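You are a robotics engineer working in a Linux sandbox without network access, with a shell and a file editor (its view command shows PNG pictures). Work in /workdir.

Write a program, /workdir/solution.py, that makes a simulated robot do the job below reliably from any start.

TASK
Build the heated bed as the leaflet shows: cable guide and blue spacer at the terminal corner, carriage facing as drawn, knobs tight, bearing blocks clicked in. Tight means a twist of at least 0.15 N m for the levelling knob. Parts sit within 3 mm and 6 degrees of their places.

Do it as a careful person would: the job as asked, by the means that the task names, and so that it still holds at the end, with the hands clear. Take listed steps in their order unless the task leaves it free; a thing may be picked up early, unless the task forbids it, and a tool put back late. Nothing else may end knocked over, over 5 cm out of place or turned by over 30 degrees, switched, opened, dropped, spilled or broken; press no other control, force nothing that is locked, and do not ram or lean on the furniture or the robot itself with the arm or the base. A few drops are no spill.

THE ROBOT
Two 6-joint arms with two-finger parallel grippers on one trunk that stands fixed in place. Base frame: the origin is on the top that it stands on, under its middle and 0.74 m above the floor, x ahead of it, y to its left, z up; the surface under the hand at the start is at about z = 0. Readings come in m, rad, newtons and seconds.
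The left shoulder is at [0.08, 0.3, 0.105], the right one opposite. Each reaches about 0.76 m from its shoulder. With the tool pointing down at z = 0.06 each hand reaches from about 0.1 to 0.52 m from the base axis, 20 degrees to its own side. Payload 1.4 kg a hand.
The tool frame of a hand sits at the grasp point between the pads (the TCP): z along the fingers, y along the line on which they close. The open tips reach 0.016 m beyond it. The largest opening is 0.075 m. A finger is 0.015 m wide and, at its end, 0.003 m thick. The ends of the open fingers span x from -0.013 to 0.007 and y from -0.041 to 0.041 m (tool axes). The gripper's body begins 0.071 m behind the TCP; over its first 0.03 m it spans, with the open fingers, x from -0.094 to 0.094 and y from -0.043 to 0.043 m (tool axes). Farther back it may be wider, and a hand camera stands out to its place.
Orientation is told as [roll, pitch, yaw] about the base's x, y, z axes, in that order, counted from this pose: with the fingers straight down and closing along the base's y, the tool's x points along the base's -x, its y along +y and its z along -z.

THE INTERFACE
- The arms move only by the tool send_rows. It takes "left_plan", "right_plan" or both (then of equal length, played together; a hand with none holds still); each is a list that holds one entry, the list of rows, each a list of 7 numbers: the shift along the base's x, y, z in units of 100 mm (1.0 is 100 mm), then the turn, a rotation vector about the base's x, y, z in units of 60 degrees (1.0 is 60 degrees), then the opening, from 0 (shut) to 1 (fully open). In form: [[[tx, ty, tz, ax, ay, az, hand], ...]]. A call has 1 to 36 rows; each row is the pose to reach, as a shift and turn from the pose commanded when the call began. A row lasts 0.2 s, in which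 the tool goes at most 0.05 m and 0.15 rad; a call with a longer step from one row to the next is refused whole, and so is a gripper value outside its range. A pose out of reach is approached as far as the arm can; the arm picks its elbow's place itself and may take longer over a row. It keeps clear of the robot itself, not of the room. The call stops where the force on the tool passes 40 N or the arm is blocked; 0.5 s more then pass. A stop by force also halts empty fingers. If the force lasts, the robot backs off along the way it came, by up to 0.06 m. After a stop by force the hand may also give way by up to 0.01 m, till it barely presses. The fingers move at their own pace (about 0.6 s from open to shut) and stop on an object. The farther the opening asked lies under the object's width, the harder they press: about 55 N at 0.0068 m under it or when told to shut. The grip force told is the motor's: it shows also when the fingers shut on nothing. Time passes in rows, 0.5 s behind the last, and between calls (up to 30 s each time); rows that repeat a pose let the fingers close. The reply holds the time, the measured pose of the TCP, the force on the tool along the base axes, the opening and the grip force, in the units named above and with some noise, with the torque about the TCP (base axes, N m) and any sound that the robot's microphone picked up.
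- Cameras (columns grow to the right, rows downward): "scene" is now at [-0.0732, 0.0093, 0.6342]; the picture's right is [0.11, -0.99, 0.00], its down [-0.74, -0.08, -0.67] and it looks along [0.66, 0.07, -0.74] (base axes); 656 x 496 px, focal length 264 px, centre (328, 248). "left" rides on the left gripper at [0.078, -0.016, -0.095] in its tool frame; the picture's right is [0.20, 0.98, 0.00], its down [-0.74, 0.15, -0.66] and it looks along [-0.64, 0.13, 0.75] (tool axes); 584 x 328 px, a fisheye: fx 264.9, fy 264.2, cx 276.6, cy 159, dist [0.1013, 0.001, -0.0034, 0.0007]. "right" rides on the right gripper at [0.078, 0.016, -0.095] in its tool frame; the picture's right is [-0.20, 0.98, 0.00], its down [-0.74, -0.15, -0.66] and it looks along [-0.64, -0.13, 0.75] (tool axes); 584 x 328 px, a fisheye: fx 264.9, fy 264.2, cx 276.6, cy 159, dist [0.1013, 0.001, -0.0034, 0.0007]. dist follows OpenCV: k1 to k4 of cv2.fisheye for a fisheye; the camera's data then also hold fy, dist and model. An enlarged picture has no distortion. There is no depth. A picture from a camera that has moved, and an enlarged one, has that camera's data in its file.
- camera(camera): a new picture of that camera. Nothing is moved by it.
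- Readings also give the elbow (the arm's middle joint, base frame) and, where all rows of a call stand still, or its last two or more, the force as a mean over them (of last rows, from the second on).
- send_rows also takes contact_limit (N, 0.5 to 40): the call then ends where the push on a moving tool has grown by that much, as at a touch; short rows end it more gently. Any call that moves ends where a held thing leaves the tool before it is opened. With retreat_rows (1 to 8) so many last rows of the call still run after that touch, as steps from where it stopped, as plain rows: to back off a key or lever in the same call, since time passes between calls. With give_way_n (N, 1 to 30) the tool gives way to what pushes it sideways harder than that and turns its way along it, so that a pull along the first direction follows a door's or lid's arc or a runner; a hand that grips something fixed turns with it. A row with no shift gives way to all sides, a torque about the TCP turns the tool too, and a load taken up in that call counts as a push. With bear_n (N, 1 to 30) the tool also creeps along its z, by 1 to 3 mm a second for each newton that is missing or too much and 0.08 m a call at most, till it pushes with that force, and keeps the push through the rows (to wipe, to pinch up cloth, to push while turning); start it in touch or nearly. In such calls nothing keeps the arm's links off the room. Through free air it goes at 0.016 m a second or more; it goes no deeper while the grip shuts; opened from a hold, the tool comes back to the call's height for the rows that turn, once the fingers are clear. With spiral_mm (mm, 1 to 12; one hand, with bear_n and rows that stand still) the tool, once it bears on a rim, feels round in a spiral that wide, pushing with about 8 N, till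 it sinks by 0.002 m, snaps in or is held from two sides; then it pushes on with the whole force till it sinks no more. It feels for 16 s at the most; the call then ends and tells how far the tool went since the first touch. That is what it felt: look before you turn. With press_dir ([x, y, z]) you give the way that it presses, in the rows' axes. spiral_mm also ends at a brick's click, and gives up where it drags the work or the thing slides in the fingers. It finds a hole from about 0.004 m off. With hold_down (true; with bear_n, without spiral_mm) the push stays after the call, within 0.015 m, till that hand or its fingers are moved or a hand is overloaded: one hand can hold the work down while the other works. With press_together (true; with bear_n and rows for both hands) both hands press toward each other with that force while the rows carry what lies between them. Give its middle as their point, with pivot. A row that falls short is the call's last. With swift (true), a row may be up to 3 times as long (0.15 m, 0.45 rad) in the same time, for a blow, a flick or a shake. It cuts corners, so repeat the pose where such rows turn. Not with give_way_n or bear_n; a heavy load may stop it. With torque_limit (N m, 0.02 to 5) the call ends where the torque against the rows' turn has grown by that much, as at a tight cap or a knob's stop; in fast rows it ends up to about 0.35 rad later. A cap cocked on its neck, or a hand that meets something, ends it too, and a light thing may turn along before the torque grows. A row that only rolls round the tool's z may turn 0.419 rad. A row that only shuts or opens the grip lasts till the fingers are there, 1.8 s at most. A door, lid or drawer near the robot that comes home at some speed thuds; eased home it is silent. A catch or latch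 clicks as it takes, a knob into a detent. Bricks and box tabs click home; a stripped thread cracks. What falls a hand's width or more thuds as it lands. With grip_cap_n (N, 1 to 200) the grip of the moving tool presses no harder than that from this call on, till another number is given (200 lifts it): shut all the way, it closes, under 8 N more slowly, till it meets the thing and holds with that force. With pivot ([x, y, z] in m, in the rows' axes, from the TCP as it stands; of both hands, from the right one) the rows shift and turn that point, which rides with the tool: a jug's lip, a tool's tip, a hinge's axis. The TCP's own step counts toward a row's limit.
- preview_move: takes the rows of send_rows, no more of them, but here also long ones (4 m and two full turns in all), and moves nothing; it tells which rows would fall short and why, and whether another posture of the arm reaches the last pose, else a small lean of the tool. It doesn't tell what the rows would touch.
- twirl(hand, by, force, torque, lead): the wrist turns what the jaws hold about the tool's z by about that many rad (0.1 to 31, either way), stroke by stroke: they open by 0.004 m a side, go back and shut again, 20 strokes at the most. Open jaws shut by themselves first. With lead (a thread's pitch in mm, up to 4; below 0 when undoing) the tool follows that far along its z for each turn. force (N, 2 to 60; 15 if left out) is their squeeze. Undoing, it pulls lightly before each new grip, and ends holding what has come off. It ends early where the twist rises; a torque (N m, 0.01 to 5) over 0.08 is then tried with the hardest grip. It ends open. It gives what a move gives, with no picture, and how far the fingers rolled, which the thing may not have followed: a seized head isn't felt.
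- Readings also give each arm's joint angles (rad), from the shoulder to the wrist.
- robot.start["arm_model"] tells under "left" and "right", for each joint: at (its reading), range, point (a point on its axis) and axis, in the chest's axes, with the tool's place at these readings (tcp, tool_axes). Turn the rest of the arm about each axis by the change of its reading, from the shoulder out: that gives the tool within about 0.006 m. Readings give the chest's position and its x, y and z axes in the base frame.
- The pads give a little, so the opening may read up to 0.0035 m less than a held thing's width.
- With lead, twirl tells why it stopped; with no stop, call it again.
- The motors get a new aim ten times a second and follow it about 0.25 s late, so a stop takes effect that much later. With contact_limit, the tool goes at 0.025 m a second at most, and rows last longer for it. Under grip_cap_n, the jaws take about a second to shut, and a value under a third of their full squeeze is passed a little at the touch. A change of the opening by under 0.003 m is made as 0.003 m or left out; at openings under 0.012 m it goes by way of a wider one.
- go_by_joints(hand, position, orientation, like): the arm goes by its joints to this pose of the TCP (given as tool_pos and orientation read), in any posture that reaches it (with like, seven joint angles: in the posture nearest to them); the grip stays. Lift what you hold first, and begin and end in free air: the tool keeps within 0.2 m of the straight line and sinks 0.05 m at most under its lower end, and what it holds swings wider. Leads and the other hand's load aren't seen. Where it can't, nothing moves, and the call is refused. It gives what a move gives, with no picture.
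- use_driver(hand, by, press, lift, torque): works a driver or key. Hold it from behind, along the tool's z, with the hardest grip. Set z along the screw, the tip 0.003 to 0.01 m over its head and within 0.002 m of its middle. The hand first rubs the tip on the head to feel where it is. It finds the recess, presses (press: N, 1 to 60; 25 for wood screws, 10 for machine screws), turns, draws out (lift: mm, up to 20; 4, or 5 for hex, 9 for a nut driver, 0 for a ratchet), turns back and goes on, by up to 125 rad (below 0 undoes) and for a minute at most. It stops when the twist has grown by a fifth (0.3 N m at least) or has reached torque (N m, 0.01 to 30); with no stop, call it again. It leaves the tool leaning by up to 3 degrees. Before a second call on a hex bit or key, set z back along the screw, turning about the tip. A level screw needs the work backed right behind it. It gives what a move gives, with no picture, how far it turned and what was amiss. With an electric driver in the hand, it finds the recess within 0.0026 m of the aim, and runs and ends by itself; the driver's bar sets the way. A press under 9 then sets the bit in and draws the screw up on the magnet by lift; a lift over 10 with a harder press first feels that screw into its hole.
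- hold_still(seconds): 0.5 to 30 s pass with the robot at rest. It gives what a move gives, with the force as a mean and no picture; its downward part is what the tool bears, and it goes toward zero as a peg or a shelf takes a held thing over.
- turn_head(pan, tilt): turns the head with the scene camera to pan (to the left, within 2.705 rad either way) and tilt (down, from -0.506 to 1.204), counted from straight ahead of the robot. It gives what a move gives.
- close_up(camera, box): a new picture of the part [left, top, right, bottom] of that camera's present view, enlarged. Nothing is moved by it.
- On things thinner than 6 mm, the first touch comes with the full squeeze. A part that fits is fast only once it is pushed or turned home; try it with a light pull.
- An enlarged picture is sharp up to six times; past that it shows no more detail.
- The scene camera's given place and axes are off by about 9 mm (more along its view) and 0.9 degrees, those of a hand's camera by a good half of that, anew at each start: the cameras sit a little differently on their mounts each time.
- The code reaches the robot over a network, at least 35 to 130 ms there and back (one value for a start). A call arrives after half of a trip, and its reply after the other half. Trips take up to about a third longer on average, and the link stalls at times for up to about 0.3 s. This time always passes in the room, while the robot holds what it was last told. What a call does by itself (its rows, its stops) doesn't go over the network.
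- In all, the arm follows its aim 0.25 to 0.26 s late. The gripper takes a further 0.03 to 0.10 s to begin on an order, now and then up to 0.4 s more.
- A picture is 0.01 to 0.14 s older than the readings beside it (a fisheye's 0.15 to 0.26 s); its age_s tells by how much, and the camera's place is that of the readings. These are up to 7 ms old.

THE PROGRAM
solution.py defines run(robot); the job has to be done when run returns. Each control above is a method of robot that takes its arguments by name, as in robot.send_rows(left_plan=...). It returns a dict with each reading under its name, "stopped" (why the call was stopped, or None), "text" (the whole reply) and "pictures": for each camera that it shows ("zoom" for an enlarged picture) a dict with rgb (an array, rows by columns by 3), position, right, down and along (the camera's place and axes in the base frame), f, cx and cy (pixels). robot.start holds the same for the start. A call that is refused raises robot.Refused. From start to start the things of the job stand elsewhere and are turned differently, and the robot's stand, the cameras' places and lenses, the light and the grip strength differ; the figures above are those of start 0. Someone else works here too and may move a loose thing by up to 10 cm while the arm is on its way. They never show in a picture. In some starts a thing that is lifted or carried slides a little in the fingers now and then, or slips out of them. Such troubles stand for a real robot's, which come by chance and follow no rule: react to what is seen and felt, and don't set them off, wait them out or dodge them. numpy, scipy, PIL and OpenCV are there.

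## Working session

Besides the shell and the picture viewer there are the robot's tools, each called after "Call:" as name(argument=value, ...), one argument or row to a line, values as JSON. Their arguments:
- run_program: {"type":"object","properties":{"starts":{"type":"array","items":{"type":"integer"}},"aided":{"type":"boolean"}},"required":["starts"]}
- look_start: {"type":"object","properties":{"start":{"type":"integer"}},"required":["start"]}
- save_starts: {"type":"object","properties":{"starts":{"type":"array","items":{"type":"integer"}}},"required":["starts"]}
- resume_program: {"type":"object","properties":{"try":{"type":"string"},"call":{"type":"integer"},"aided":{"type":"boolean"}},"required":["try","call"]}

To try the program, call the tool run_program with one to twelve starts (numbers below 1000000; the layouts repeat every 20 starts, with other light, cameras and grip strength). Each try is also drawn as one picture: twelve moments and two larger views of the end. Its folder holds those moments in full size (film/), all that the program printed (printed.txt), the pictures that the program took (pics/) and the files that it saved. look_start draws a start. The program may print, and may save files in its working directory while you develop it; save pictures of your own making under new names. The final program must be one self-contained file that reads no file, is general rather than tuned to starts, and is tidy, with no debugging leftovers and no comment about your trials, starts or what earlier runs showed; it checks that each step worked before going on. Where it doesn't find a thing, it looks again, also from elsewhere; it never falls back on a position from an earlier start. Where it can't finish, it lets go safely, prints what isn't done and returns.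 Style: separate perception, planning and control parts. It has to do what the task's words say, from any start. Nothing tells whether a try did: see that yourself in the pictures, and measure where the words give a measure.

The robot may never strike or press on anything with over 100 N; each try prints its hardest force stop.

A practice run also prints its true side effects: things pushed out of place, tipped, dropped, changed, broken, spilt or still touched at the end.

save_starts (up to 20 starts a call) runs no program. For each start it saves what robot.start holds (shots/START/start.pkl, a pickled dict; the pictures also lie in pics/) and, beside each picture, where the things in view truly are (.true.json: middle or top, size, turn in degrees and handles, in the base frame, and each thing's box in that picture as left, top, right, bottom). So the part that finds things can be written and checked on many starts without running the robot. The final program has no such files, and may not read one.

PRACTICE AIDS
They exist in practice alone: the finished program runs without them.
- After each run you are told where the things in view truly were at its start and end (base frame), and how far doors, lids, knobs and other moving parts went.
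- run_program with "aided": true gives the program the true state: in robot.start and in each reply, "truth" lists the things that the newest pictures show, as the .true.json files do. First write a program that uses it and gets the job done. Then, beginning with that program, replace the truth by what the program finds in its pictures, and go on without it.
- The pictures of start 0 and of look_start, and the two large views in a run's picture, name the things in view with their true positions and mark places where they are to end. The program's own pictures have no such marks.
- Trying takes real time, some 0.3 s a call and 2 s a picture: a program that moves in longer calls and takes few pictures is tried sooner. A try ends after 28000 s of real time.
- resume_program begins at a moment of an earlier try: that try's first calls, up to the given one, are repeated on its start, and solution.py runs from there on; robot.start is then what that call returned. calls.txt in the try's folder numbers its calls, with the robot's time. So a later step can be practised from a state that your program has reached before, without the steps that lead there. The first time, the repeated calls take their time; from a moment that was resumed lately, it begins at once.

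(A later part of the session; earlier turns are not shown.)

```bash
cd /workdir && cat src/20_fit.py src/30_find.py
```

```text
# ----------------------------------------------------------------------------
# Perception
# ----------------------------------------------------------------------------

Fit = namedtuple("Fit", "pose support count spread")
TABLE_TINT = np.array([1.0, 0.90, 0.71])


def camera_pose(data):
    u, _, v = np.linalg.svd(np.c_[data["right"], data["down"], data["along"]])
    return pose(data["position"], rotation=u @ v)


def white_balance(table_pixels):
    """Channel gains that give the table top its usual tint."""
    pixels = table_pixels.reshape(-1, 3).astype(float)
    pixels = pixels[(pixels[:, 0] > 1.04 * pixels[:, 2]) & (pixels[:, 0] < 2.1 * pixels[:, 2])
                    & (pixels[:, 1] > 70)]
    if len(pixels) < 50:
        return np.ones(3)
    gains = TABLE_TINT / np.median(pixels / pixels[:, 1:2], axis=0)
    return gains / gains[1]


class Picture:
    """An undistorted, white-balanced picture with the camera's pose as it was read."""

    def __init__(self, data, gains):
        self.rgb = (data["rgb"] * gains).astype(np.float32)
        self.f = data["f"]
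        self.middle = np.array([data["cx"], data["cy"]]) - 0.5
        self.size = np.array(self.rgb.shape[1::-1])
        self.read_pose = camera_pose(data)

    def pixels(self, points):
        """Where points of the camera's frame appear."""
        return self.f * points[..., :2] / np.maximum(points[..., 2:], MM) + self.middle

    def shows(self, points, border=4):
        pixels = self.pixels(points)
        return (points[..., 2] > 0.02) & ((pixels >= border) & (pixels < self.size - border)).all(-1)

    def colours(self, pixels):
        grid = pixels.astype(np.float32)
        return cv2.remap(self.rgb, grid[..., 0], grid[..., 1], cv2.INTER_LINEAR, borderMode=cv2.BORDER_REPLICATE)

    def ground_point(self, camera, pixel, height):
        """Where a pixel's sight line comes down to the given height."""
        ray = camera[:3, :3] @ np.r_[(pixel - self.middle) / self.f, 1]
        return camera[:3, 3] + ray * (height - camera[2, 3]) / min(ray[2], -1e-6)

    def window(self, middle, span):
        """The part of the picture around a pixel."""
        part = copy(self)
        part.corner = np.maximum(middle.astype(int) - span, 0)
        part.area = np.s_[part.corner[1]:int(middle[1]) + span, part.corner[0]:int(middle[0]) + span]
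        part.rgb, part.middle = self.rgb[part.area], self.middle - part.corner
        return part

    def cover(self, solids):
        """The mask of the pixels that solids of the camera's frame cover."""
        mask = np.zeros(self.rgb.shape[:2], np.uint8)
        for solid in solids:
            if solid.corners[:, 2].max() > 0.01:
                outline = cv2.convexHull(np.clip(self.pixels(solid.corners), -3e4, 3e4).astype(np.float32))
                outline -= 0.6 * unit(outline - outline.mean(0))
                cv2.fillConvexPoly(mask, (outline * 16).round().astype(np.int32), 1, cv2.LINE_8, 4)
        return mask


def find_edges(picture, pixels, normals, reach, test):
    """Searches along each normal for the colour step that passes the test.

    Returns the offsets in pixels and whether such a step was found.
    """
    depth = 3 if reach < 9 else 6
    steps = np.arange(-reach - depth, reach + depth + 1.0)
    line = pixels[:, None] + steps[None, :, None] * normals[:, None]
    aside = normals[:, None, ::-1] * [1, -1]
    profile = sum(picture.colours(line + k * aside) for k in (-1, 0, 1)) / 3

    def mean(shifts):
        return sum(profile[:, depth + k:depth + k + 2 * reach + 1] for k in shifts) / len(shifts)

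    inner, outer = mean(range(-depth, -1)), mean(range(2, depth + 1))
    passed = test(inner, outer)
    contrast = np.maximum(((mean([1]) - mean([-1])) * unit(outer - inner)).sum(-1), 0)
    offsets = steps[depth:-depth]
    best = np.argmax(passed * np.sqrt(contrast) * np.exp(-0.5 * (offsets / reach) ** 2), axis=1)
    rows = np.arange(len(best))
    window = profile[rows[:, None], best[:, None] + depth + np.arange(-3, 4)]
    rise = np.maximum(np.diff(np.einsum("nkc,nc->nk", window, (outer - inner)[rows, best])), 0)
    weight = np.maximum(rise - 0.3 * rise.max(1, keepdims=True), 0)
    fine = weight @ np.arange(-2.5, 3) / (weight.sum(1) + 1e-9)
    return offsets[best] + fine, (passed[rows, best] > 0.35) & (contrast[rows, best] > 3)


def match_edges(picture, guess, outline, blockers, reach):
    """Pairs the visible edge samples of a model with edges in the picture.

    Each row holds the model's point, the pixel found, the edge's normal and a
    weight, which is nought where nothing was found.
    """
    back = invert(guess)
    eye, blockers = back[:3, 3], placed(blockers, back)
    rows = [np.zeros((0, 8))]
    for edges, test, weight in outline(eye, picture.f, reach):
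        edges = unhidden(edges[picture.shows(apply(guess, edges[:, :3]))], blockers, eye, MM)
        if not len(edges):
            continue
        pixels = picture.pixels(apply(guess, edges[:, :3]))
        along, out = (picture.pixels(apply(guess, edges[:, :3] + 0.1 * MM * unit(edges[:, k:k + 3]))) - pixels
                      for k in (3, 6))
        normals = unit(along[:, ::-1] * [1, -1])
        normals *= np.where((normals * out).sum(1) < 0, -1, 1)[:, None]
        offsets, found = find_edges(picture, pixels, normals, reach, test)
        rows.append(np.c_[edges[:, :3], pixels + offsets[:, None] * normals, normals, weight * found])
    return np.vstack(rows)


def fit_pose(pictures, guess, outline, blockers, leeway, reaches):
    """Fits a model's pose in the camera's frame to pictures taken from one place.

    leeway holds the standard deviations of the guess along and about the
    model's axes; reaches are the search ranges of the rounds, in pixels.
    """
    current = guess
    stiffness = np.diag(1 / np.square(leeway))
    for reach in reaches:
        matches = [match_edges(picture, current, outline, blockers, reach) for picture in pictures]
        focal = np.concatenate([np.full(len(m), p.f) for m, p in zip(matches, pictures)])
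        sights = np.vstack([(m[:, 3:5] - p.middle) / p.f for m, p in zip(matches, pictures)])
        matches = np.vstack(matches)
        points, normals, weights = matches[:, :3], matches[:, 5:7], matches[:, 7]
        if np.count_nonzero(weights) < 12:
            return Fit(guess, 0.0, 0, np.diag(np.square(leeway)))
        scale = max(0.6, reach / 3)
        # Neighbouring samples err alike, so together they count as some hundred independent ones.
        share = min(1.0, 150 / weights.sum()) / (0.6 * scale) ** 2
        for width in (3 * scale, 2 * scale, scale, scale):
            seen = apply(current, points)
            flat = seen[:, :2] / seen[:, 2:]
            errors = focal * ((flat - sights) * normals).sum(1)
            pull = (focal / seen[:, 2])[:, None] * np.c_[normals, -(normals * flat).sum(1)] @ current[:3, :3]
            jacobian = np.c_[pull, np.cross(points, pull)]
            trust = share * weights / (1 + (errors / width) ** 2) ** 2
            normal = jacobian.T @ (jacobian * trust[:, None]) + stiffness
            gradient = jacobian.T @ (trust * errors) + stiffness @ motion_vector(invert(guess) @ current)
            current = current @ motion(-np.linalg.solve(normal, gradient))
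    good = (weights > 0) & (abs(errors) < np.maximum(1.2, 0.3 * MM * focal / seen[:, 2]))
    return Fit(current, good.mean(), int(good.sum()), np.linalg.inv(normal))


def fisheye_box(lens, points):
    """The square part of a hand camera's picture that holds the points of its frame."""
    aside = np.linalg.norm(points[:, :2], axis=1) + 1e-9
    angle = np.arctan2(aside, points[:, 2])
    bent = angle * (1 + sum(k * angle ** (2 * n + 2) for n, k in enumerate(lens["dist"])))
    pixels = points[:, :2] * (bent / aside)[:, None] * [lens["f"], lens["fy"]] + [lens["cx"], lens["cy"]]
    half = np.clip(np.ptp(pixels, axis=0).max() / 2 + 12, 45, 160)
    middle = np.clip((pixels.min(0) + pixels.max(0)) / 2, half, np.array([584, 328]) - half)
    return [int(round(value)) for value in np.r_[middle - half, middle + half]]


Sighting = namedtuple("Sighting", "shape pose overlap")
BENCH_ZONE = np.array([[-0.06, -0.68], [0.74, 0.64]])
CELL = 4 * MM
BLACK, PALE, TABLE = range(3)


def on_bench(points):
    return ((points[..., :2] > BENCH_ZONE[0]) & (points[..., :2] < BENCH_ZONE[1])).all(-1)


def bench_grid():
    x, y = np.meshgrid(*(np.arange(low, high, CELL) for low, high in BENCH_ZONE.T), indexing="ij")
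    return np.stack([x, y, np.full_like(x, 2 * MM)], -1)


def surface_map(picture, camera, blockers):
    """The bench from above: for each cell, whether it is black, pale or bare table (1), not so (-1) or unseen (0)."""
    points = apply(invert(camera), bench_grid())
    pixels = np.clip(picture.pixels(points), 0, picture.size - 1)
    columns, rows = np.moveaxis(pixels.astype(int), -1, 0)
    seen = picture.shows(points) & (picture.cover(blockers)[rows, columns] == 0) & (points[..., 2] < picture.f * 0.004)
    rgb = picture.colours(pixels)
    warm = ramp(warmth(rgb), 0.12, 0.2)
    bare = rgb.mean(-1)[seen & (warm > 0.5)]
    black = ramp(rgb.mean(-1) / (np.median(bare) if len(bare) else 170), 0.42, 0.3)
    classes = np.stack([black, (1 - black) * (1 - warm), (1 - black) * warm])
    return ((2 * classes - 1) * seen).astype(np.float32)


def bed_plan(x, y):
    side = np.maximum(abs(x), abs(y))
    return [(side > 0.068) & (side < 0.106), 0.5 * (side < 0.058), (side > 0.114) & (side < 0.135)]


def carriage_plan(x, y):
    gap = np.min([solid.distance(np.stack([x, y, np.full_like(x, MM)], -1)) for solid in CARRIAGE.plate], axis=0)
    return [0 * x, 0 * x, ((gap > 4 * MM) & (gap < 20 * MM)) * 0.6 - (gap < 0)]


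def leaflet_plan(x, y):
    sheet = (abs(y) < 0.2) & (x > 0) & (x < 0.03)
    around = ((abs(y) < 0.25) & (x < 0) & (x > -0.03)) | ((abs(abs(y) - 0.245) < 0.025) & (abs(x) < 0.03))
    return [0 * x, sheet, around]


def match_plan(surfaces, plan, radius, yaws):
    """The pose at which a plan view fits the surface map best, and the share of it that does."""
    steps = np.arange(-int(radius / CELL), int(radius / CELL) + 1) * CELL
    x, y = np.meshgrid(steps, steps, indexing="ij")
    best = (-np.inf, None)
    for yaw in yaws:
        kernels = np.array(plan(x * np.cos(yaw) + y * np.sin(yaw), y * np.cos(yaw) - x * np.sin(yaw)), np.float32)
        scores = sum(cv2.filter2D(surface, -1, kernel, borderType=cv2.BORDER_CONSTANT)
                     for surface, kernel in zip(surfaces, kernels) if kernel.any()) / abs(kernels).sum()
        if scores.max() > best[0]:
            cell = np.unravel_index(scores.argmax(), scores.shape)
            best = (scores.max(), pose([*(BENCH_ZONE[0] + CELL * np.array(cell)), 0], yaw))
    return best[1], best[0]


def terminal_shown(picture, bed):
    """How red the picture is where a bed of the camera's frame has its terminal."""
    top = apply(bed, np.array([[(x, y, 12) for x in range(-58, -32, 4) for y in (96, 106)]]) * MM)
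    return (RED(picture.colours(picture.pixels(top))) * picture.shows(top)).mean()


def find_flat(shape, picture, camera, blockers, leeway):
    """Searches a picture for the bed or the carriage; returns its fit in the camera's frame, or None."""
    plan = bed_plan if shape is BED else carriage_plan
    rough, share = match_plan(surface_map(picture, camera, blockers), plan, 0.19, np.arange(0, 90, 5) * DEG)
    if share < 0.15:
        return None
    reach = int(np.clip(12 * MM * picture.f / np.linalg.norm(rough[:3, 3] - camera[:3, 3]), 9, 40))
    reaches = (reach, reach, max(6, reach // 2), 5, 3, 3)
    fits = [fit_pose([picture], invert(camera) @ rough @ pose(yaw=quarter * 90 * DEG), shape.outline, blockers,
                     leeway, reaches) for quarter in range(4)]
    merits = np.array([terminal_shown(picture, fit.pose) if shape is BED else fit.support for fit in fits])
    second, best = np.argsort(merits)[-2:]
    clear = merits[best] - merits[second] > (0.3 if shape is BED else 0.06)
    return fits[best] if clear and fits[best].support > 0.55 and fits[best].count > 60 else None


def find_leaflet(surfaces):
    """The middle of the leaflet's lower edge, with x pointing behind it, or None."""
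    place, share = match_plan(surfaces, leaflet_plan, 0.28, np.arange(-40, 41, 2) * DEG)
    return place if share > 0.4 else None


def match_blob(picture, camera, shape, blob, unknown, stances):
    """The resting pose whose silhouette overlaps a blob of pixels best."""
    rows, columns = np.nonzero(blob)
    middle = np.array([columns.mean(), rows.mean()])
    to_camera = invert(camera)
    span = int(1.5 * shape.radius * picture.f / apply(to_camera, picture.ground_point(camera, middle, 0.01))[2]) + 4
    window = picture.window(middle, span)
    blob, known, corner = blob[window.area], ~unknown[window.area], window.corner
    best = Sighting(shape, None, 0.0)
    for stance in stances:
        centre, aim = apply(stance, shape.centre), middle.copy()
        for _ in range(3):
            place = pose(picture.ground_point(camera, aim, centre[2]) - centre) @ stance
            whole = window.cover(placed(shape.fillers + shape.solids, to_camera @ place)) > 0
            rows, columns = np.nonzero(whole & known)
            if len(rows) < 0.45 * whole.sum() or not len(rows):
                break
            overlap = (whole & blob).sum() / ((whole & known) | blob).sum()
            if overlap > best.overlap:
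                best = Sighting(shape, place, overlap)
            aim += middle - corner - [columns.mean(), rows.mean()]
    return best


def upright_stances(shape):
    return [pose(yaw=yaw) for yaw in np.arange(0, shape.period, 15 * DEG)] or [np.eye(4)]


def find_small_parts(picture, camera, blockers, ignored):
    """Sightings of the small parts; ignored tells the places on the table where none can be."""
    unknown = cv2.dilate(picture.cover(blockers), np.ones((5, 5), np.uint8)) > 0
    sightings = []
    for shape in SMALL_SHAPES:
        mask = ((shape.colour(picture.rgb) > 0.5) & ~unknown).astype(np.uint8)
        count, labels, boxes, middles = cv2.connectedComponentsWithStats(mask)
        for label in range(1, count):
            place = picture.ground_point(camera, middles[label], shape.centre[2])
            radius = shape.radius * picture.f / np.linalg.norm(place - camera[:3, 3])
            if radius < 4 or boxes[label, cv2.CC_STAT_AREA] < 0.3 * radius ** 2 or ignored(place):
                continue
            blob = np.zeros(mask.shape, np.uint8)
            contours = cv2.findContours((labels == label).astype(np.uint8), cv2.RETR_EXTERNAL, cv2.CHAIN_APPROX_SIMPLE)
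            blob = cv2.drawContours(blob, contours[0], -1, 1, cv2.FILLED) > 0
            sighting = match_blob(picture, camera, shape, blob, unknown, upright_stances(shape))
            if sighting.overlap > 0.5:
                sightings.append(sighting)
                unknown = unknown | blob
    return sightings
```

```bash
cd /workdir && cat src/35_bench.py src/40_arm.py
```

```text
class Part:
    """A loose part and where it was last seen."""

    def __init__(self, shape, place):
        self.shape, self.pose = shape, place


Slot = namedtuple("Slot", "name shape seat entry")


def make_slots():
    """The leaflet's steps.  A seat is in the bed's frame; entry is the height over it at which a part engages."""
    def on_stud(name, shape, stud, height):
        return Slot(name, shape, pose(stud + height * UP), STUD_TOP - height)

    deck = BED_TOP + TALL_SPACER.height
    return [[on_stud("cable guide", GUIDE, STUDS[0], BED_TOP)],
            [on_stud("blue spacer", SHORT_SPACER, STUDS[0], deck - SHORT_SPACER.height)],
            [on_stud(f"orange spacer {k}", TALL_SPACER, STUDS[k], BED_TOP) for k in (1, 2, 3)],
            [on_stud("carriage", CARRIAGE, np.zeros(3), deck)],
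            [on_stud(f"knob {k + 1}", KNOB, STUDS[k], deck + 3 * MM) for k in range(4)],
            [Slot(f"bearing block {k + 1}", BLOCK, pose(POCKETS[k] + deck * UP), POCKET_DEPTH) for k in range(3)]]


class Bench:
    """What is known of the things on the table."""

    def __init__(self):
        self.bed = self.leaflet = None
        self.steps, self.loose, self.mounted = make_slots(), [], []

    def parts(self, shape):
        return [part for part in self.loose if part.shape is shape]

    def mounted_solids(self, bed):
        return [solid for slot in self.mounted for solid in placed(slot.shape.rough, bed @ slot.seat)]

    def solids(self, without=None):
        """The rough solids of everything on the table."""
        solids = placed(BED.rough, self.bed) + self.mounted_solids(self.bed)
        if self.leaflet is not None:
            solids.append(LEAFLET.moved(self.leaflet))
        return solids + [solid for part in self.loose if part is not without
                         for solid in placed(part.shape.rough, part.pose)]

    def out_of_bounds(self, point):
        """Whether a point lies off the bench or is only the place of a drawing on the leaflet."""
        if self.leaflet is not None:
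            behind, aside, _ = apply(invert(self.leaflet), point)
            if behind > 0 and abs(aside) < 0.22 + 0.6 * behind:
                return True
        return not on_bench(point)

    def update(self, picture, camera, blockers):
        """Brings the list of small loose parts up to date with a picture; returns the parts that it shows."""
        to_camera = invert(camera)
        fixed = placed(BED.raised[1:] + self.mounted_solids(np.eye(4)), to_camera @ self.bed)
        blockers = blockers + [solid for solid in fixed if solid.radius < 0.04]
        hidden = picture.cover(blockers) > 0
        shown = []
        for sighting in find_small_parts(picture, camera, blockers, self.out_of_bounds):
            near = [part for part in self.parts(sighting.shape)
                    if part not in shown and ground_gap(part.pose, sighting.pose) < 0.03]
            if not near:
                near = [Part(sighting.shape, sighting.pose)]
                self.loose += near
            shown.append(min(near, key=lambda part: ground_gap(part.pose, sighting.pose)))
            shown[-1].pose = sighting.pose
        for part in [part for part in self.loose if part not in shown and part.shape.colour]:
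            hull = part.shape.hull.moved(to_camera @ part.pose)
            area = picture.cover([hull]) > 0
            if picture.shows(hull.corners).all() and area.sum() > 80 and hidden[area].mean() < 0.3:
                if part.shape.colour(picture.rgb[area]).mean() < 0.1:
                    self.loose.remove(part)
        return shown


# ----------------------------------------------------------------------------
# Planning
# ----------------------------------------------------------------------------

JOINTS = [0, 1, 3, 4, 5, 6]
FINGERS_DOWN = np.diag([-1.0, 1.0, -1.0])
JOINT_MARGIN = 0.07
LEAST_ELBOW_BEND = 0.45


def tool_pose(position, yaw, tilt):
    """The fingers point down and lean by tilt toward the heading yaw; they close across it."""
    return pose(position, yaw) @ turned([0, -tilt, 0]) @ pose(rotation=FINGERS_DOWN)


def tool_yaw(tool):
    return np.arctan2(-tool[..., 0, 1], tool[..., 1, 1])


class Arm:
    """The kinematics of one arm, as it reads and as it truly is.

    The true tool is the read one with an offset on each joint and on the arm's
    base; the camera has an offset on its mount.  All are found by calibrate.
    """

    SPREADS = np.repeat([0.05, 5 * MM, 0.007, 20 * MM, 0.01], [6, 3, 3, 3, 3])

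    def __init__(self, model, chest, mount):
        self.home, self.limits = np.array(model["at"])[JOINTS], np.array(model["range"])[JOINTS]
        self.points = np.array(model["point"])[JOINTS] + chest
        self.axes = unit(np.array(model["axis"])[JOINTS])
        self.tool = pose(np.array(model["tcp"]) + chest, rotation=np.array(model["tool_axes"]).T)
        self.tool[:3, :3] = Rotation.from_matrix(self.tool[:3, :3]).as_matrix()
        self.foot = self.points[0] * [1, 1, 0]
        self.read_mount = mount
        self.set_errors(np.zeros(18))

    def set_errors(self, errors):
        self.errors = errors
        self.offsets, self.base = errors[:6], motion(errors[12:])
        self.mount = self.read_mount @ motion(errors[6:12])

    def links(self, joints):
        """How each link has moved from its home, for rows of joint angles."""
        moves, current = [], np.eye(4)
        for point, axis, angle in zip(self.points, self.axes, np.moveaxis(joints - self.home, -1, 0)):
            cross = np.cross(np.eye(3), axis)
            angle = np.asarray(angle)[..., None, None]
            turn = np.eye(3) + np.sin(angle) * cross + (1 - np.cos(angle)) * (cross @ cross)
            step = np.zeros(turn.shape[:-2] + (4, 4))
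            step[..., :3, :3], step[..., :3, 3], step[..., 3, 3] = turn, point - turn @ point, 1
            current = current @ step
            moves.append(current)
        return np.stack(moves, -3)

    def read_tool(self, joints):
        return self.links(joints)[..., -1, :, :] @ self.tool

    def true_tool(self, joints):
        return self.base @ self.read_tool(joints + self.offsets)

    def skeleton(self, joints):
        """The points on the joints' axes, from the base out."""
        moves = self.base @ self.links(joints + self.offsets)
        return np.einsum("...kij,kj->...ki", moves[..., :3, :3], self.points) + moves[..., :3, 3]

    def solve(self, tools, seed=None):
        """The readings that bring the true tool to each pose, and how far they stay inside their ranges."""
        goals = invert(self.base) @ np.reshape(tools, (-1, 4, 4))
        if seed is None:
            joints = np.tile(self.home, (len(goals), 1))
            away = goals[:, :3, 3] - self.foot
            joints[:, 0] = np.arctan2(away[:, 1], away[:, 0])
            joints[:, 5] = wrap(joints[:, 0] - tool_yaw(goals))
        else:
            joints = np.broadcast_to(seed + self.offsets, (len(goals), 6)).copy()
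        for _ in range(25):
            moves = self.links(joints)
            tool = moves[:, -1] @ self.tool
            miss = np.c_[goals[:, :3, 3] - tool[:, :3, 3], 0.2 * rotation_vector(goals @ tool.transpose(0, 2, 1))]
            if abs(miss).max() < 1e-6:
                break
            axes = np.einsum("nkij,kj->nki", moves[..., :3, :3], self.axes)
            points = np.einsum("nkij,kj->nki", moves[..., :3, :3], self.points) + moves[..., :3, 3]
            columns = np.concatenate([np.cross(axes, tool[:, None, :3, 3] - points), 0.2 * axes], -1)
            step = np.linalg.solve(columns @ columns.transpose(0, 2, 1) + 1e-5 * np.eye(6), columns @ miss[..., None])
            joints += step[..., 0] / np.maximum(1, abs(step).max(1) / 0.4)
        middles = self.limits.mean(1)
        joints = middles + wrap(joints - self.offsets - middles)
        room = np.minimum(joints - self.limits[:, 0], self.limits[:, 1] - joints)
        room[:, 2] = np.minimum(room[:, 2], joints[:, 2] - LEAST_ELBOW_BEND)
        return joints, np.where(np.linalg.norm(miss, axis=1) < 0.2 * MM, room.min(1), -1.0)

    def calibrate(self, views):
        """Fits the errors to views, each of joint readings and the camera's true pose."""
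        joints, cameras = (np.array(column) for column in zip(*views))

        def misfit(scaled):
            self.set_errors(scaled * self.SPREADS)
            gaps = invert(self.true_tool(joints) @ self.mount) @ cameras
            return np.c_[gaps[:, :3, 3] / (0.7 * MM), rotation_vector(gaps) / (0.2 * DEG)]

        def residuals(scaled):
            values = misfit(scaled).ravel()
            return np.r_[values / (1 + (values / 2) ** 2) ** 0.25, scaled]

        return np.linalg.norm(misfit(least_squares(residuals, self.errors / self.SPREADS).x), axis=1)
```

```bash
cd /workdir && cat src/50_plan.py src/60_hand.py
```

```text
class Cluster:
    """Solids packed for quick distance checks."""

    def __init__(self, solids):
        self.planes = np.vstack([solid.planes for solid in solids]).astype(np.float32)
        self.starts = np.cumsum([0] + [len(solid.planes) for solid in solids[:-1]])
        self.corners = np.vstack([solid.corners for solid in solids])
        ends = np.vstack([solid.corners[solid.seams] for solid in solids])
        self.points = np.vstack([self.corners] + [ends[:, 0] + share * (ends[:, 1] - ends[:, 0])
                                                  for share in (0.2, 0.4, 0.6, 0.8)])

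    def distance(self, points):
        heights = self.planes[:, :3] @ points.T.astype(np.float32) + self.planes[:, 3:]
        return np.maximum.reduceat(heights, self.starts).min()

    def clearance(self, place, room):
        """A lower bound of the gap between these solids, at a pose, and those of the room."""
        return min(room.distance(apply(place, self.points)), self.distance(apply(invert(place), room.corners)))


@lru_cache(maxsize=None)
def hand_body(opening):
    return Cluster(fingers(opening) + WRIST)


def loaded_body(opening, shape, in_tool):
    return Cluster(fingers(opening) + WRIST + placed(shape.rough, in_tool))


# How a shape is taken: where the fingertips come, the yaws of the tool with the width across, and the squeeze in N.
Grip = namedtuple("Grip", "point widths squeeze")
GRIPS = {
    GUIDE: Grip((0, 19.5, 5), {90: 18, -90: 18}, 20),
    SHORT_SPACER: Grip((0, 0, 4), {0: 16}, 4),
    TALL_SPACER: Grip((0, 0, 5.5), {0: 16}, 4),
    CARRIAGE: Grip((0, 0, 11), {90: 16, -90: 16}, 50),
    KNOB: Grip((0, 0, 3.5), {0: 40}, 25),
    BLOCK: Grip((0, 0, 11), {0: 32, 90: 22, 22: 38, -22: 38, 45: 39, -45: 39, 68: 33, -68: 33}, 40),
}
TILTS = np.array([-24, -12, 0, 8, 15, 22, 28, 35, 42]) * DEG
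TAKING_GAP, LEAVING_GAP = 14 * MM, 6 * MM
LOOK_HEIGHT, ENTRY_GAP = 40 * MM, 12 * MM
SWEEP_STEP, SWEEP_OPENING, MOST_ROLL = 7.5 * DEG, 54 * MM, 108 * DEG

Hold = namedtuple("Hold", "arm yaw tilt")
Stance = namedtuple("Stance", "merit hold place tool")
Leg = namedtuple("Leg", "part take leave slot")
Sweep = namedtuple("Sweep", "merit arm tools")


def grasp_offset(shape, hold):
    """The tool's pose in the frame of the part that it holds."""
    tip = (np.array(GRIPS[shape].point) + 5.5 * abs(np.sin(hold.tilt)) * UP) * MM
    return tool_pose(tip, hold.yaw * DEG, hold.tilt) @ pose([-0.5 * MM, 0, -FINGER_TIP])


def grip_width(shape, hold):
    return GRIPS[shape].widths[hold.yaw] * MM


def twins(shape, place):
    """The poses in which a shape looks the same as in this one."""
    return np.array([place @ pose(yaw=yaw) for yaw in np.arange(0, 2 * np.pi - 0.01, shape.period or 15 * DEG)])


class Planner:
    """Chooses hands, grasps and ways.  permits(arm, joints) asks the robot whether it can take these postures."""

    def __init__(self, bench, arms, permits):
        self.bench, self.arms, self.permits = bench, arms, permits
        self.refused = []

    def room(self, without=None, near=None):
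        solids = self.bench.solids(without) + placed(MAST, self.arms[0].base)
        solids += [solid for arm in self.arms for solid in placed(TURRET, arm.base @ pose(arm.foot))]
        if near is not None:
            solids.sort(key=lambda solid: solid.distance(near))
            solids = solids[:1] + [solid for solid in solids[1:] if solid.distance(near) < 0.17]
        return Cluster(solids)

    def ease(self, hold, tools, rises):
        """The merit of each tool pose for the arm's joints, -inf where it can't move straight through the rises."""
        joints, room = hold.arm.solve(tools)
        for rise in rises:
            lifted = tools.copy()
            lifted[:, 2, 3] += rise
            room = np.minimum(room, hold.arm.solve(lifted, joints)[1])
        merit = np.minimum(room, 0.3) / 0.3 - 0.2 * abs(joints[:, 5]) - 1.5 * abs(hold.tilt - 10 * DEG)
        merit -= abs(np.sin(2 * hold.yaw * DEG)) * 1.5
        for arm, tool in self.refused:
            if arm is hold.arm:
                merit -= 2 * ((np.linalg.norm(tools[:, :3, 3] - tool[:3, 3], axis=1) < 0.02)
                              & (np.linalg.norm(tools[:, :3, :3] - tool[:3, :3], axis=(1, 2)) < 0.3))
        return np.where(room > JOINT_MARGIN, merit, -np.inf)

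    def stances(self, shape, hold, places, gap, rise, room, present=None):
        """The best few ways to have the part at one of the places in this hold, the best first."""
        if ground_gap(places[0], pose(hold.arm.foot)) > 0.68:
            return []
        tools = places @ grasp_offset(shape, hold)
        merits = self.ease(hold, tools, [rise])
        if present is not None:
            merits += np.linalg.norm(tools[:, :3, :3] - present[:3, :3], axis=(1, 2)) < 0.35
        body, found = hand_body(grip_width(shape, hold) + gap), []
        behind_tips = body.corners[body.corners[:, 2] < 0]
        for index in np.argsort(-merits)[:np.isfinite(merits).sum()]:
            if len(found) >= 3 and found[2].merit >= merits[index]:
                break
            tool = tools[index]
            clearance = min(body.clearance(tool, room), body.clearance(raised(tool, rise), room),
                            apply(tool, behind_tips)[:, 2].min())
            if clearance > 1.5 * MM:
                found.append(Stance(merits[index] - 2 * ramp(clearance, 8 * MM, 0), hold, places[index], tool))
                found.sort(key=lambda stance: -stance.merit)
        return found

    def holds(self, shape):
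        return [Hold(arm, yaw, tilt) for arm in self.arms for yaw in GRIPS[shape].widths for tilt in TILTS]

    def takes(self, part, tool=None):
        """The ways to take a part; those that need little change from the tool's pose are preferred."""
        room = self.room(part, part.pose[:3, 3])
        places = twins(part.shape, part.pose)
        return [stance for hold in self.holds(part.shape)
                for stance in self.stances(part.shape, hold, places, TAKING_GAP, LOOK_HEIGHT / 2, room, tool)]

    def mountings(self, slot, holds):
        seat = self.bench.bed @ slot.seat
        room = self.room(None, seat[:3, 3])
        return [stance for hold in holds for stance in
                self.stances(slot.shape, hold, twins(slot.shape, seat), LEAVING_GAP, slot.entry + ENTRY_GAP, room)]

    def way_to_body(self, point):
        """The level way from a point to the nearest of the turrets and the mast."""
        ways = (np.array([arm.foot for arm in self.arms] + [np.zeros(3)]) - point) * [1, 1, 0]
        return ways[np.argmin(np.linalg.norm(ways, axis=1))]

    def near_body(self, point, postures):
        return np.linalg.norm(self.way_to_body(point)) < 0.24 or abs(postures[:, 0]).max() > 70 * DEG

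    def allowed(self, stance, verdicts):
        """Whether the robot's own guard lets the arm take a stance; it is only asked near the robot's body."""
        key = id(stance)
        if key not in verdicts:
            arm, tool = stance.hold.arm, stance.tool
            astray = pose(unit(self.way_to_body(tool[:3, 3])) * 4 * MM - 8 * MM * UP) @ tool
            postures = arm.solve([raised(tool, LOOK_HEIGHT / 2), tool, astray])[0]
            verdicts[key] = not self.near_body(tool[:3, 3], postures) or self.permits(arm, postures)
        return verdicts[key]

    def first_allowed(self, choices):
        """Of (merit, stances, ...) tuples, the best one whose stances are all allowed."""
        verdicts = {}
        for choice in sorted(choices, key=lambda choice: -choice[0]):
            if len(verdicts) < 60 and all(self.allowed(stance, verdicts) for stance in choice[1]):
                return choice
        return None

    def leg(self, parts, slot, tool=None):
        """The next move of one of the parts: to the slot, or else to a spot from which a hand can go on."""
        leaves = self.mountings(slot, [hold for hold in self.holds(slot.shape) if hold.yaw % 90 == 0])
        if not leaves:
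            raise Trouble(f"no hand reaches the place of the {slot.name}")
        takes = [(part, take) for part in parts for take in self.takes(part, tool)]
        direct = self.first_allowed([(take.merit + 1.5 * leave.merit - ground_gap(take.place, leave.place),
                                      (take, leave), part)
                                     for part, take in takes for leave in leaves if take.hold == leave.hold])
        if direct and direct[0] > -4.5:
            return Leg(direct[2], *direct[1], slot)
        relay = self.relay(takes, leaves)
        if not relay and not direct:
            raise Trouble(f"no hand can take a {slot.shape.name} where it lies")
        return relay or Leg(direct[2], *direct[1], slot)

    def free_spots(self, part):
        """Places on the table with room for the part, the nearest first."""
        solids = self.bench.solids(part) + MAST + [solid for arm in self.arms for solid in placed(TURRET, pose(arm.foot))]
        spots = np.array([(x, y, 2 * MM) for x in np.arange(0.11, 0.5, 0.025) for y in np.arange(-0.45, 0.53, 0.025)])
        gaps = np.min([solid.distance(spots + height * UP) for solid in solids for height in (0, 0.02)], axis=0)
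        spots = spots[gaps > part.shape.radius + (8 * MM if part.shape is CARRIAGE else 22 * MM)] * [1, 1, 0]
        return spots[np.argsort(np.linalg.norm(spots - part.pose[:3, 3], axis=1))]

    def relay(self, takes, leaves):
        """A move to a free spot, at which one of the holds that serve the slot can take the part again."""
        choices = []
        leaves = sorted(leaves, key=lambda leave: -leave.merit)
        onwards = {leave.hold[:2]: leave for leave in reversed(leaves) if leave.merit > leaves[0].merit - 1}
        for arm in self.arms:
            first = self.first_allowed([(take.merit - ground_gap(take.place, leaves[0].place), [take], part)
                                        for part, take in takes if take.hold.arm is arm])
            if first:
                choices += [choice for onward in onwards.values()
                            for choice in self.relay_spots(first[2], first[1][0], onward)]
        best = self.first_allowed(choices)
        return best and Leg(best[2], best[3], best[1][0], None)

    def relay_spots(self, part, take, onward):
        shape, spots = part.shape, self.free_spots(part)
        for hold in (take.hold, onward.hold):
            spots = spots[np.linalg.norm(spots - hold.arm.foot, axis=1) < 0.52]
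        choices = []
        for spot in spots[:60:2]:
            places = np.array([pose(spot - apply(pose(yaw=yaw), shape.centre) * [1, 1, 0], yaw)
                               for yaw in np.arange(0, 360, 30) * DEG])
            merits = self.ease(take.hold, places @ grasp_offset(shape, take.hold), [LOOK_HEIGHT])
            again = self.ease(onward.hold, places @ grasp_offset(shape, onward.hold), [LOOK_HEIGHT])
            turns = round(shape.period / (30 * DEG)) or 1
            merits += np.tile(again.reshape(-1, turns).max(0), 12 // turns)
            if np.isfinite(merits.max()):
                place, room = places[merits.argmax()], self.room(part, spot)
                pair = (self.stances(shape, take.hold, place[None], TAKING_GAP, LOOK_HEIGHT, room)[:1]
                        + self.stances(shape, onward.hold, twins(shape, place), TAKING_GAP, LOOK_HEIGHT, room)[:1])
                if len(pair) == 2:
                    way = ground_gap(part.pose, place) + ground_gap(place, onward.place)
                    choices.append((sum(stance.merit for stance in (take, onward, *pair)) - 2 * way, pair, part, take))
            if len(choices) >= 8:
                break
        return choices

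    def sweeps(self, place, arm, tilt, room):
        """The longest clockwise turn that a hand can give a knob, and its middle part."""
        tools = np.array([pose(yaw=-yaw) for yaw in np.arange(0, 2 * np.pi - 0.01, SWEEP_STEP)])
        tools = raised(tools @ grasp_offset(KNOB, Hold(arm, 0, tilt)), MM)
        joints, slack = arm.solve(pose(place) @ tools)
        body, runs = hand_body(SWEEP_OPENING), [[]]
        free = (slack > JOINT_MARGIN) & (abs(joints[:, 5]) < MOST_ROLL)
        for index in np.roll(np.arange(len(tools)), -np.argmin(free)):
            if free[index] and body.clearance(pose(place) @ tools[index], room) > 2.5 * MM:
                runs[-1].append(index)
            else:
                runs.append([])
        run = max(runs, key=len)
        return [Sweep(len(part) * SWEEP_STEP - 2 * np.ptp(joints[part, 1:3], axis=0).sum(), arm, tools[part])
                for part in (run, run[len(run) // 5:-(len(run) // 5)]) if len(part) > 8]

    def sweep(self, place):
        """How to turn a knob at a place: tool poses about it, far apart in yaw but close in the heavy joints."""
        room = self.room(None, place)
        choices = [sweep for arm in self.arms if np.linalg.norm(place - arm.foot) < 0.6 for tilt in TILTS[2:-1]
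                   for sweep in self.sweeps(place, arm, tilt, room)]
        for sweep in sorted(choices, key=lambda sweep: -sweep.merit):
            postures = sweep.arm.solve(pose(place) @ sweep.tools)[0]
            if not self.near_body(place, postures) or self.permits(sweep.arm, postures[::2]):
                return sweep
        raise Trouble("no hand has room to turn the knob")

    @staticmethod
    def lofted(arm, joints, body, height, radius=np.inf):
        """A posture near this one in which the hand is at least that high and at most that far out."""
        tool = arm.true_tool(joints)
        out = (tool[:3, 3] - arm.foot) * [1, 1, 0]
        options = []
        for lean, back in product((0, 0.12, 0.25, 0.4), (0, 0.03, 0.07, 0.12, -0.04)):
            option = advanced(tool, np.r_[-unit(out) * max(back, np.linalg.norm(out) - radius),
                                          lean * np.cross(unit(out), UP)])
            options.append((lean / 4 + abs(back), raised(option, max(0, height - apply(option, body.corners)[:, 2].min()))))
        options.sort(key=lambda option: option[0])
        postures, room = arm.solve([option[1] for option in options], joints)
        return postures[np.argmax(room > 0.03)] if room.max() > 0.03 else joints

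    def route(self, arm, start, goal, body, without=None):
        """Waypoints of a way through free air, as low and as direct as the things around allow."""
        room = self.room(without)

        def clearance(joints):
            tool = arm.true_tool(joints)
            return min(body.clearance(tool, room), apply(tool, body.corners)[:, 2].min())

        wanted = min(14 * MM, clearance(start) - MM, clearance(goal) - MM)
        best = (-np.inf, None)
        for radius, height in product((np.inf, 0.42, 0.28), (0, 0.045, 0.06, 0.08, 0.11)):
            path = [self.lofted(arm, start, body, height), self.lofted(arm, start, body, height, radius),
                    self.lofted(arm, goal, body, height, radius), self.lofted(arm, goal, body, height), goal]
            path = [b for a, b in zip([start] + path, path) if abs(b - a).max() > 1e-3] or [goal]
            gap = np.inf
            for a, b in zip([start] + path, path):
                for joints in np.linspace(a, b, 2 + int((abs(b - a) * [8, 6, 5, 3, 3, 2]).sum() * 2))[1:]:
                    gap = min(gap, clearance(joints)) if gap > best[0] else gap
            if gap >= wanted:
                return path
            best = max(best, (gap, path), key=lambda entry: entry[0])
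        if best[0] < min(wanted, 2 * MM):
            raise Trouble("no clear way for the hand")
        return best[1]


# ----------------------------------------------------------------------------
# Control
# ----------------------------------------------------------------------------

FULL_OPENING = 75 * MM
ROW_SHIFT, ROW_TURN, MOST_ROWS = 40 * MM, 0.142, 36
TOUCH = 5.5
WIDE_VIEW = [70, 0, 490, 260]
# Half the backlash of each joint; the weight of the arm holds the second and third to one side.
PLAY = np.array([0.17, 0, 0, 0.08, 0.13, 0.15]) * DEG
# How far each motor trails its command through friction, and how much more for each metre of reach.
DRAG, DRAG_BY_REACH = np.array([[0.26, 0.27, 0.48, 0.58, 0.55, 0.38], [0, 1.25, 0, 0, 0, 0]]) * DEG


def read_pose(reading, side):
    rotation = Rotation.from_euler("xyz", reading[side + "_orientation"]).as_matrix()
    return pose(reading[side + "_tool_pos"], rotation=rotation @ FINGERS_DOWN)


class Hand:
    """One arm with its gripper and camera, commanded in calibrated coordinates.

    Three sets of angles are kept: the aim that the motors were given, the motors
    as they read, and the joints, which follow the motors with some backlash.
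    """

    def __init__(self, robot, side):
        self.robot, self.side = robot, side
        self.lens = {key: value for key, value in robot.start["pictures"][side].items() if key != "rgb"}
        mount = invert(read_pose(robot.start, side)) @ camera_pose(self.lens)
        self.arm = Arm(robot.start["arm_model"][side], np.array(robot.start["chest position"]), mount)
        self.gains = white_balance(robot.start["pictures"][side]["rgb"][:120, 150:420])
        self.opening, self.load, self.parked = FULL_OPENING, None, False
        self.joints, self.sag = self.arm.home, np.zeros(6)
        self.note(robot.start)
        self.aim = self.motors

    def note(self, reply):
        """Takes in the readings of a reply."""
        self.reply = reply
        self.width = reply[self.side + "_gripper_width"]
        self.force = np.array(reply[self.side + "_contact_force"])
        self.twist = reply[self.side + "_ft_torque"][2]
        self.motors = np.array(reply[self.side + "_joint angles"])[JOINTS]
        self.sharpen(read_pose(reply, self.side))

    def sharpen(self, read_tool):
        """Refines the motors' rounded readings by the tool's read pose."""
        tool = self.arm.true_tool(self.motors) @ invert(self.arm.read_tool(self.motors)) @ read_tool
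        self.motors = self.arm.solve(tool, self.motors)[0][0]
        self.joints = np.clip(self.joints, self.motors - PLAY, self.motors + PLAY)

    @property
    def tool(self):
        return self.arm.true_tool(self.joints)

    @property
    def camera(self):
        return self.tool @ self.arm.mount

    def own_solids(self):
        """The fingers in the camera's frame."""
        return placed(fingers(self.width), invert(self.arm.mount))

    def picture(self, points=None):
        """The wide view, or a close-up of points on the bench, taken while the arm is at rest."""
        view = WIDE_VIEW if points is None else fisheye_box(self.lens, apply(invert(self.camera), points))
        for _ in range(3):
            before = self.tool
            picture = Picture(self.robot.close_up(camera=self.side, box=view)["pictures"]["zoom"], self.gains)
            self.sharpen(picture.read_pose @ invert(self.arm.read_mount))
            if np.linalg.norm(difference(self.tool, before)[:3]) < 0.4 * MM:
                break
        return picture

    def rows(self, aims):
        start = self.arm.read_tool(self.aim)
        changes = [difference(tool, start) for tool in self.arm.read_tool(np.array(aims))]
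        return {self.side + "_plan": [[[*map(float, change / np.repeat([0.1, 60 * DEG], 3)), self.opening / FULL_OPENING]
                                       for change in changes]]}

    def send(self, aims, **options):
        """Sends one row for each aim; returns why the call was stopped, if it was."""
        reply = self.robot.send_rows(**self.rows(aims), **options)
        self.note(reply)
        self.aim = self.motors if reply["stopped"] else aims[-1]
        trace(self, aims, options)  #dbg
        return reply["stopped"]

    def permits(self, postures):
        """Whether the robot would let the arm go through these postures."""
        ahead = np.r_[postures[0][0], self.arm.home[1:5], postures[0][5]]
        try:
            text = self.robot.preview_move(**self.rows([*np.linspace(self.aim, ahead, 4)[1:], *postures]))["text"]
        except self.robot.Refused:
            return False
        short = re.search(r"fall short: row ([\d, ]+)", text)
        log("      preview", pstr(self.arm.true_tool(postures[-1])), text[:150])  #dbg
        return not short or max(map(int, re.findall(r"\d+", short[1]))) <= 3

    def drag(self, joints):
        return DRAG + DRAG_BY_REACH * ground_gap(self.arm.read_tool(joints), pose(self.arm.foot))

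    def next_aim(self, aim, joints, target):
        """The aim that takes the joints on to a target.

        It leads each joint by its backlash and friction.  On a short way, where
        that lead is already there, the joint sticks and is pushed harder.
        """
        way, band = target - joints, PLAY + self.drag(target)
        sense, short = np.sign(way) * (abs(way) > 0.03 * DEG), abs(way).max() < 2.5 * DEG
        led = target + self.sag + sense * band * np.where(abs(way) < 0.5 * DEG, 0.8, 1)
        pushed = aim + 0.65 * way
        if short:
            return np.where(sense * (led - pushed) > 0, led, pushed)
        return np.where(sense, led, np.clip(pushed, led - band, led + band))

    def follow(self, path, hold=0, pace=1.0, **options):
        """Moves along rows of joint angles; returns why it was stopped, if it was."""
        aims = [self.aim]
        for joints, target in zip([self.joints, *path], path):
            line = np.linspace(aims[-1], self.next_aim(aims[-1], joints, target), 9)
            probe = self.arm.read_tool(line)
            steps = np.array([difference(b, a) for a, b in zip(probe, probe[1:])])
            longest = np.maximum(np.linalg.norm(steps[:, :3], axis=1) / ROW_SHIFT,
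                                 np.linalg.norm(steps[:, 3:], axis=1) / ROW_TURN).max()
            aims += list(np.linspace(line[0], line[-1], 2 + int(8 * longest / pace))[1:])
        aims += aims[-1:] * hold
        for first in range(1, len(aims), MOST_ROWS):
            stopped = self.send(aims[first:first + MOST_ROWS], **options)
            if stopped:
                return stopped
        self.sag += 0.5 * (abs(target - joints) > 2 * DEG) * (target - self.joints)
        return None

    def move(self, path, **options):
        """Moves along rows of joint angles, where nothing should be met."""
        stopped = self.follow(path, **options)
        if stopped:
            raise Trouble(f"the {self.side} hand was stopped: {stopped}")

    def shift(self, change, **options):
        """Moves the tool by a shift and a turn."""
        count = 1 + int(np.linalg.norm(change[:3]) / (25 * MM))
        tools = [advanced(self.tool, change * share) for share in np.arange(1, count + 1) / count]
        self.move(self.arm.solve(tools, self.joints)[0], **options)

    def go(self, goal, **options):
        """Moves straight to a pose near by."""
        self.shift(difference(goal, self.tool), **options)

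    def rise(self, height):
        """Lifts the tool straight up by at least most of the height."""
        goal = raised(self.tool, height)
        for _ in range(3):
            if difference(goal, self.tool)[2] > 4 * MM:
                self.go(goal)

    def centre(self, goal, tolerance, calls, points=FINGER_TIP * UP, slack=np.inf):
        """Brings points of the tool over their goals, and to within slack of their height; returns whether they are."""
        for call in range(calls + 1):
            miss = difference(goal, self.tool)
            aside = np.linalg.norm((apply(goal, points) - apply(self.tool, points))[..., :2], axis=-1).max()
            if abs(miss[2]) < slack or miss[2] < 0 and self.force[2] > TOUCH:
                miss[2] = 0
            if aside < tolerance and not miss[2] or call == calls:
                return aside < tolerance and not miss[2]
            self.shift(miss)

    def lower(self, goal, step, push=TOUCH, play=0.0):
        """Sinks in steps to the goal, keeping over it within play; returns False if the tool bears on something before."""
        for _ in range(40):
            miss = difference(goal, self.tool)
            if miss[2] > -0.7 * MM:
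                return True
            if self.force[2] > push:
                break
            aside = miss[:2] - unit(miss[:2]) * min(play, np.linalg.norm(miss[:2]))
            self.shift(np.r_[aside, max(-step, min(miss[2], -1.5 * MM)), miss[3:]])
        return False

    def relax(self):
        """Aims the motors at where they are, so that the tool presses on nothing."""
        self.send(list(np.linspace(self.aim, self.motors + self.sag, 3)[1:]))

    def grip(self, opening, **options):
        """Sets the fingers' opening and waits for them."""
        self.opening = float(np.clip(opening, 0, FULL_OPENING))
        self.send([self.aim], **options)


class Head:
    """The scene camera; its error on the mount is taken from a sight of the bed."""

    def __init__(self, robot):
        self.robot, self.error, self.gains = robot, np.eye(4), None

    def turn(self, pan, tilt):
        self.robot.turn_head(pan=float(pan), tilt=float(tilt))

    def wide(self):
        data = self.robot.camera(camera="scene")["pictures"]["scene"]
        if self.gains is None:
            plain = Picture(data, np.ones(3))
            cells = apply(invert(plain.read_pose), bench_grid())
            self.gains = white_balance(plain.colours(plain.pixels(cells))[plain.shows(cells)])
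        return Picture(data, self.gains)

    def zoom(self, wide, middle, times):
        """A close-up around a pixel of the wide picture."""
        half = wide.size / times / 2
        middle = np.clip(middle, half, wide.size - half)
        view = [int(value) for value in np.r_[middle - half, middle + half]]
        return Picture(self.robot.close_up(camera="scene", box=view)["pictures"]["zoom"], self.gains)

    def camera(self, picture):
        return picture.read_pose @ self.error
```

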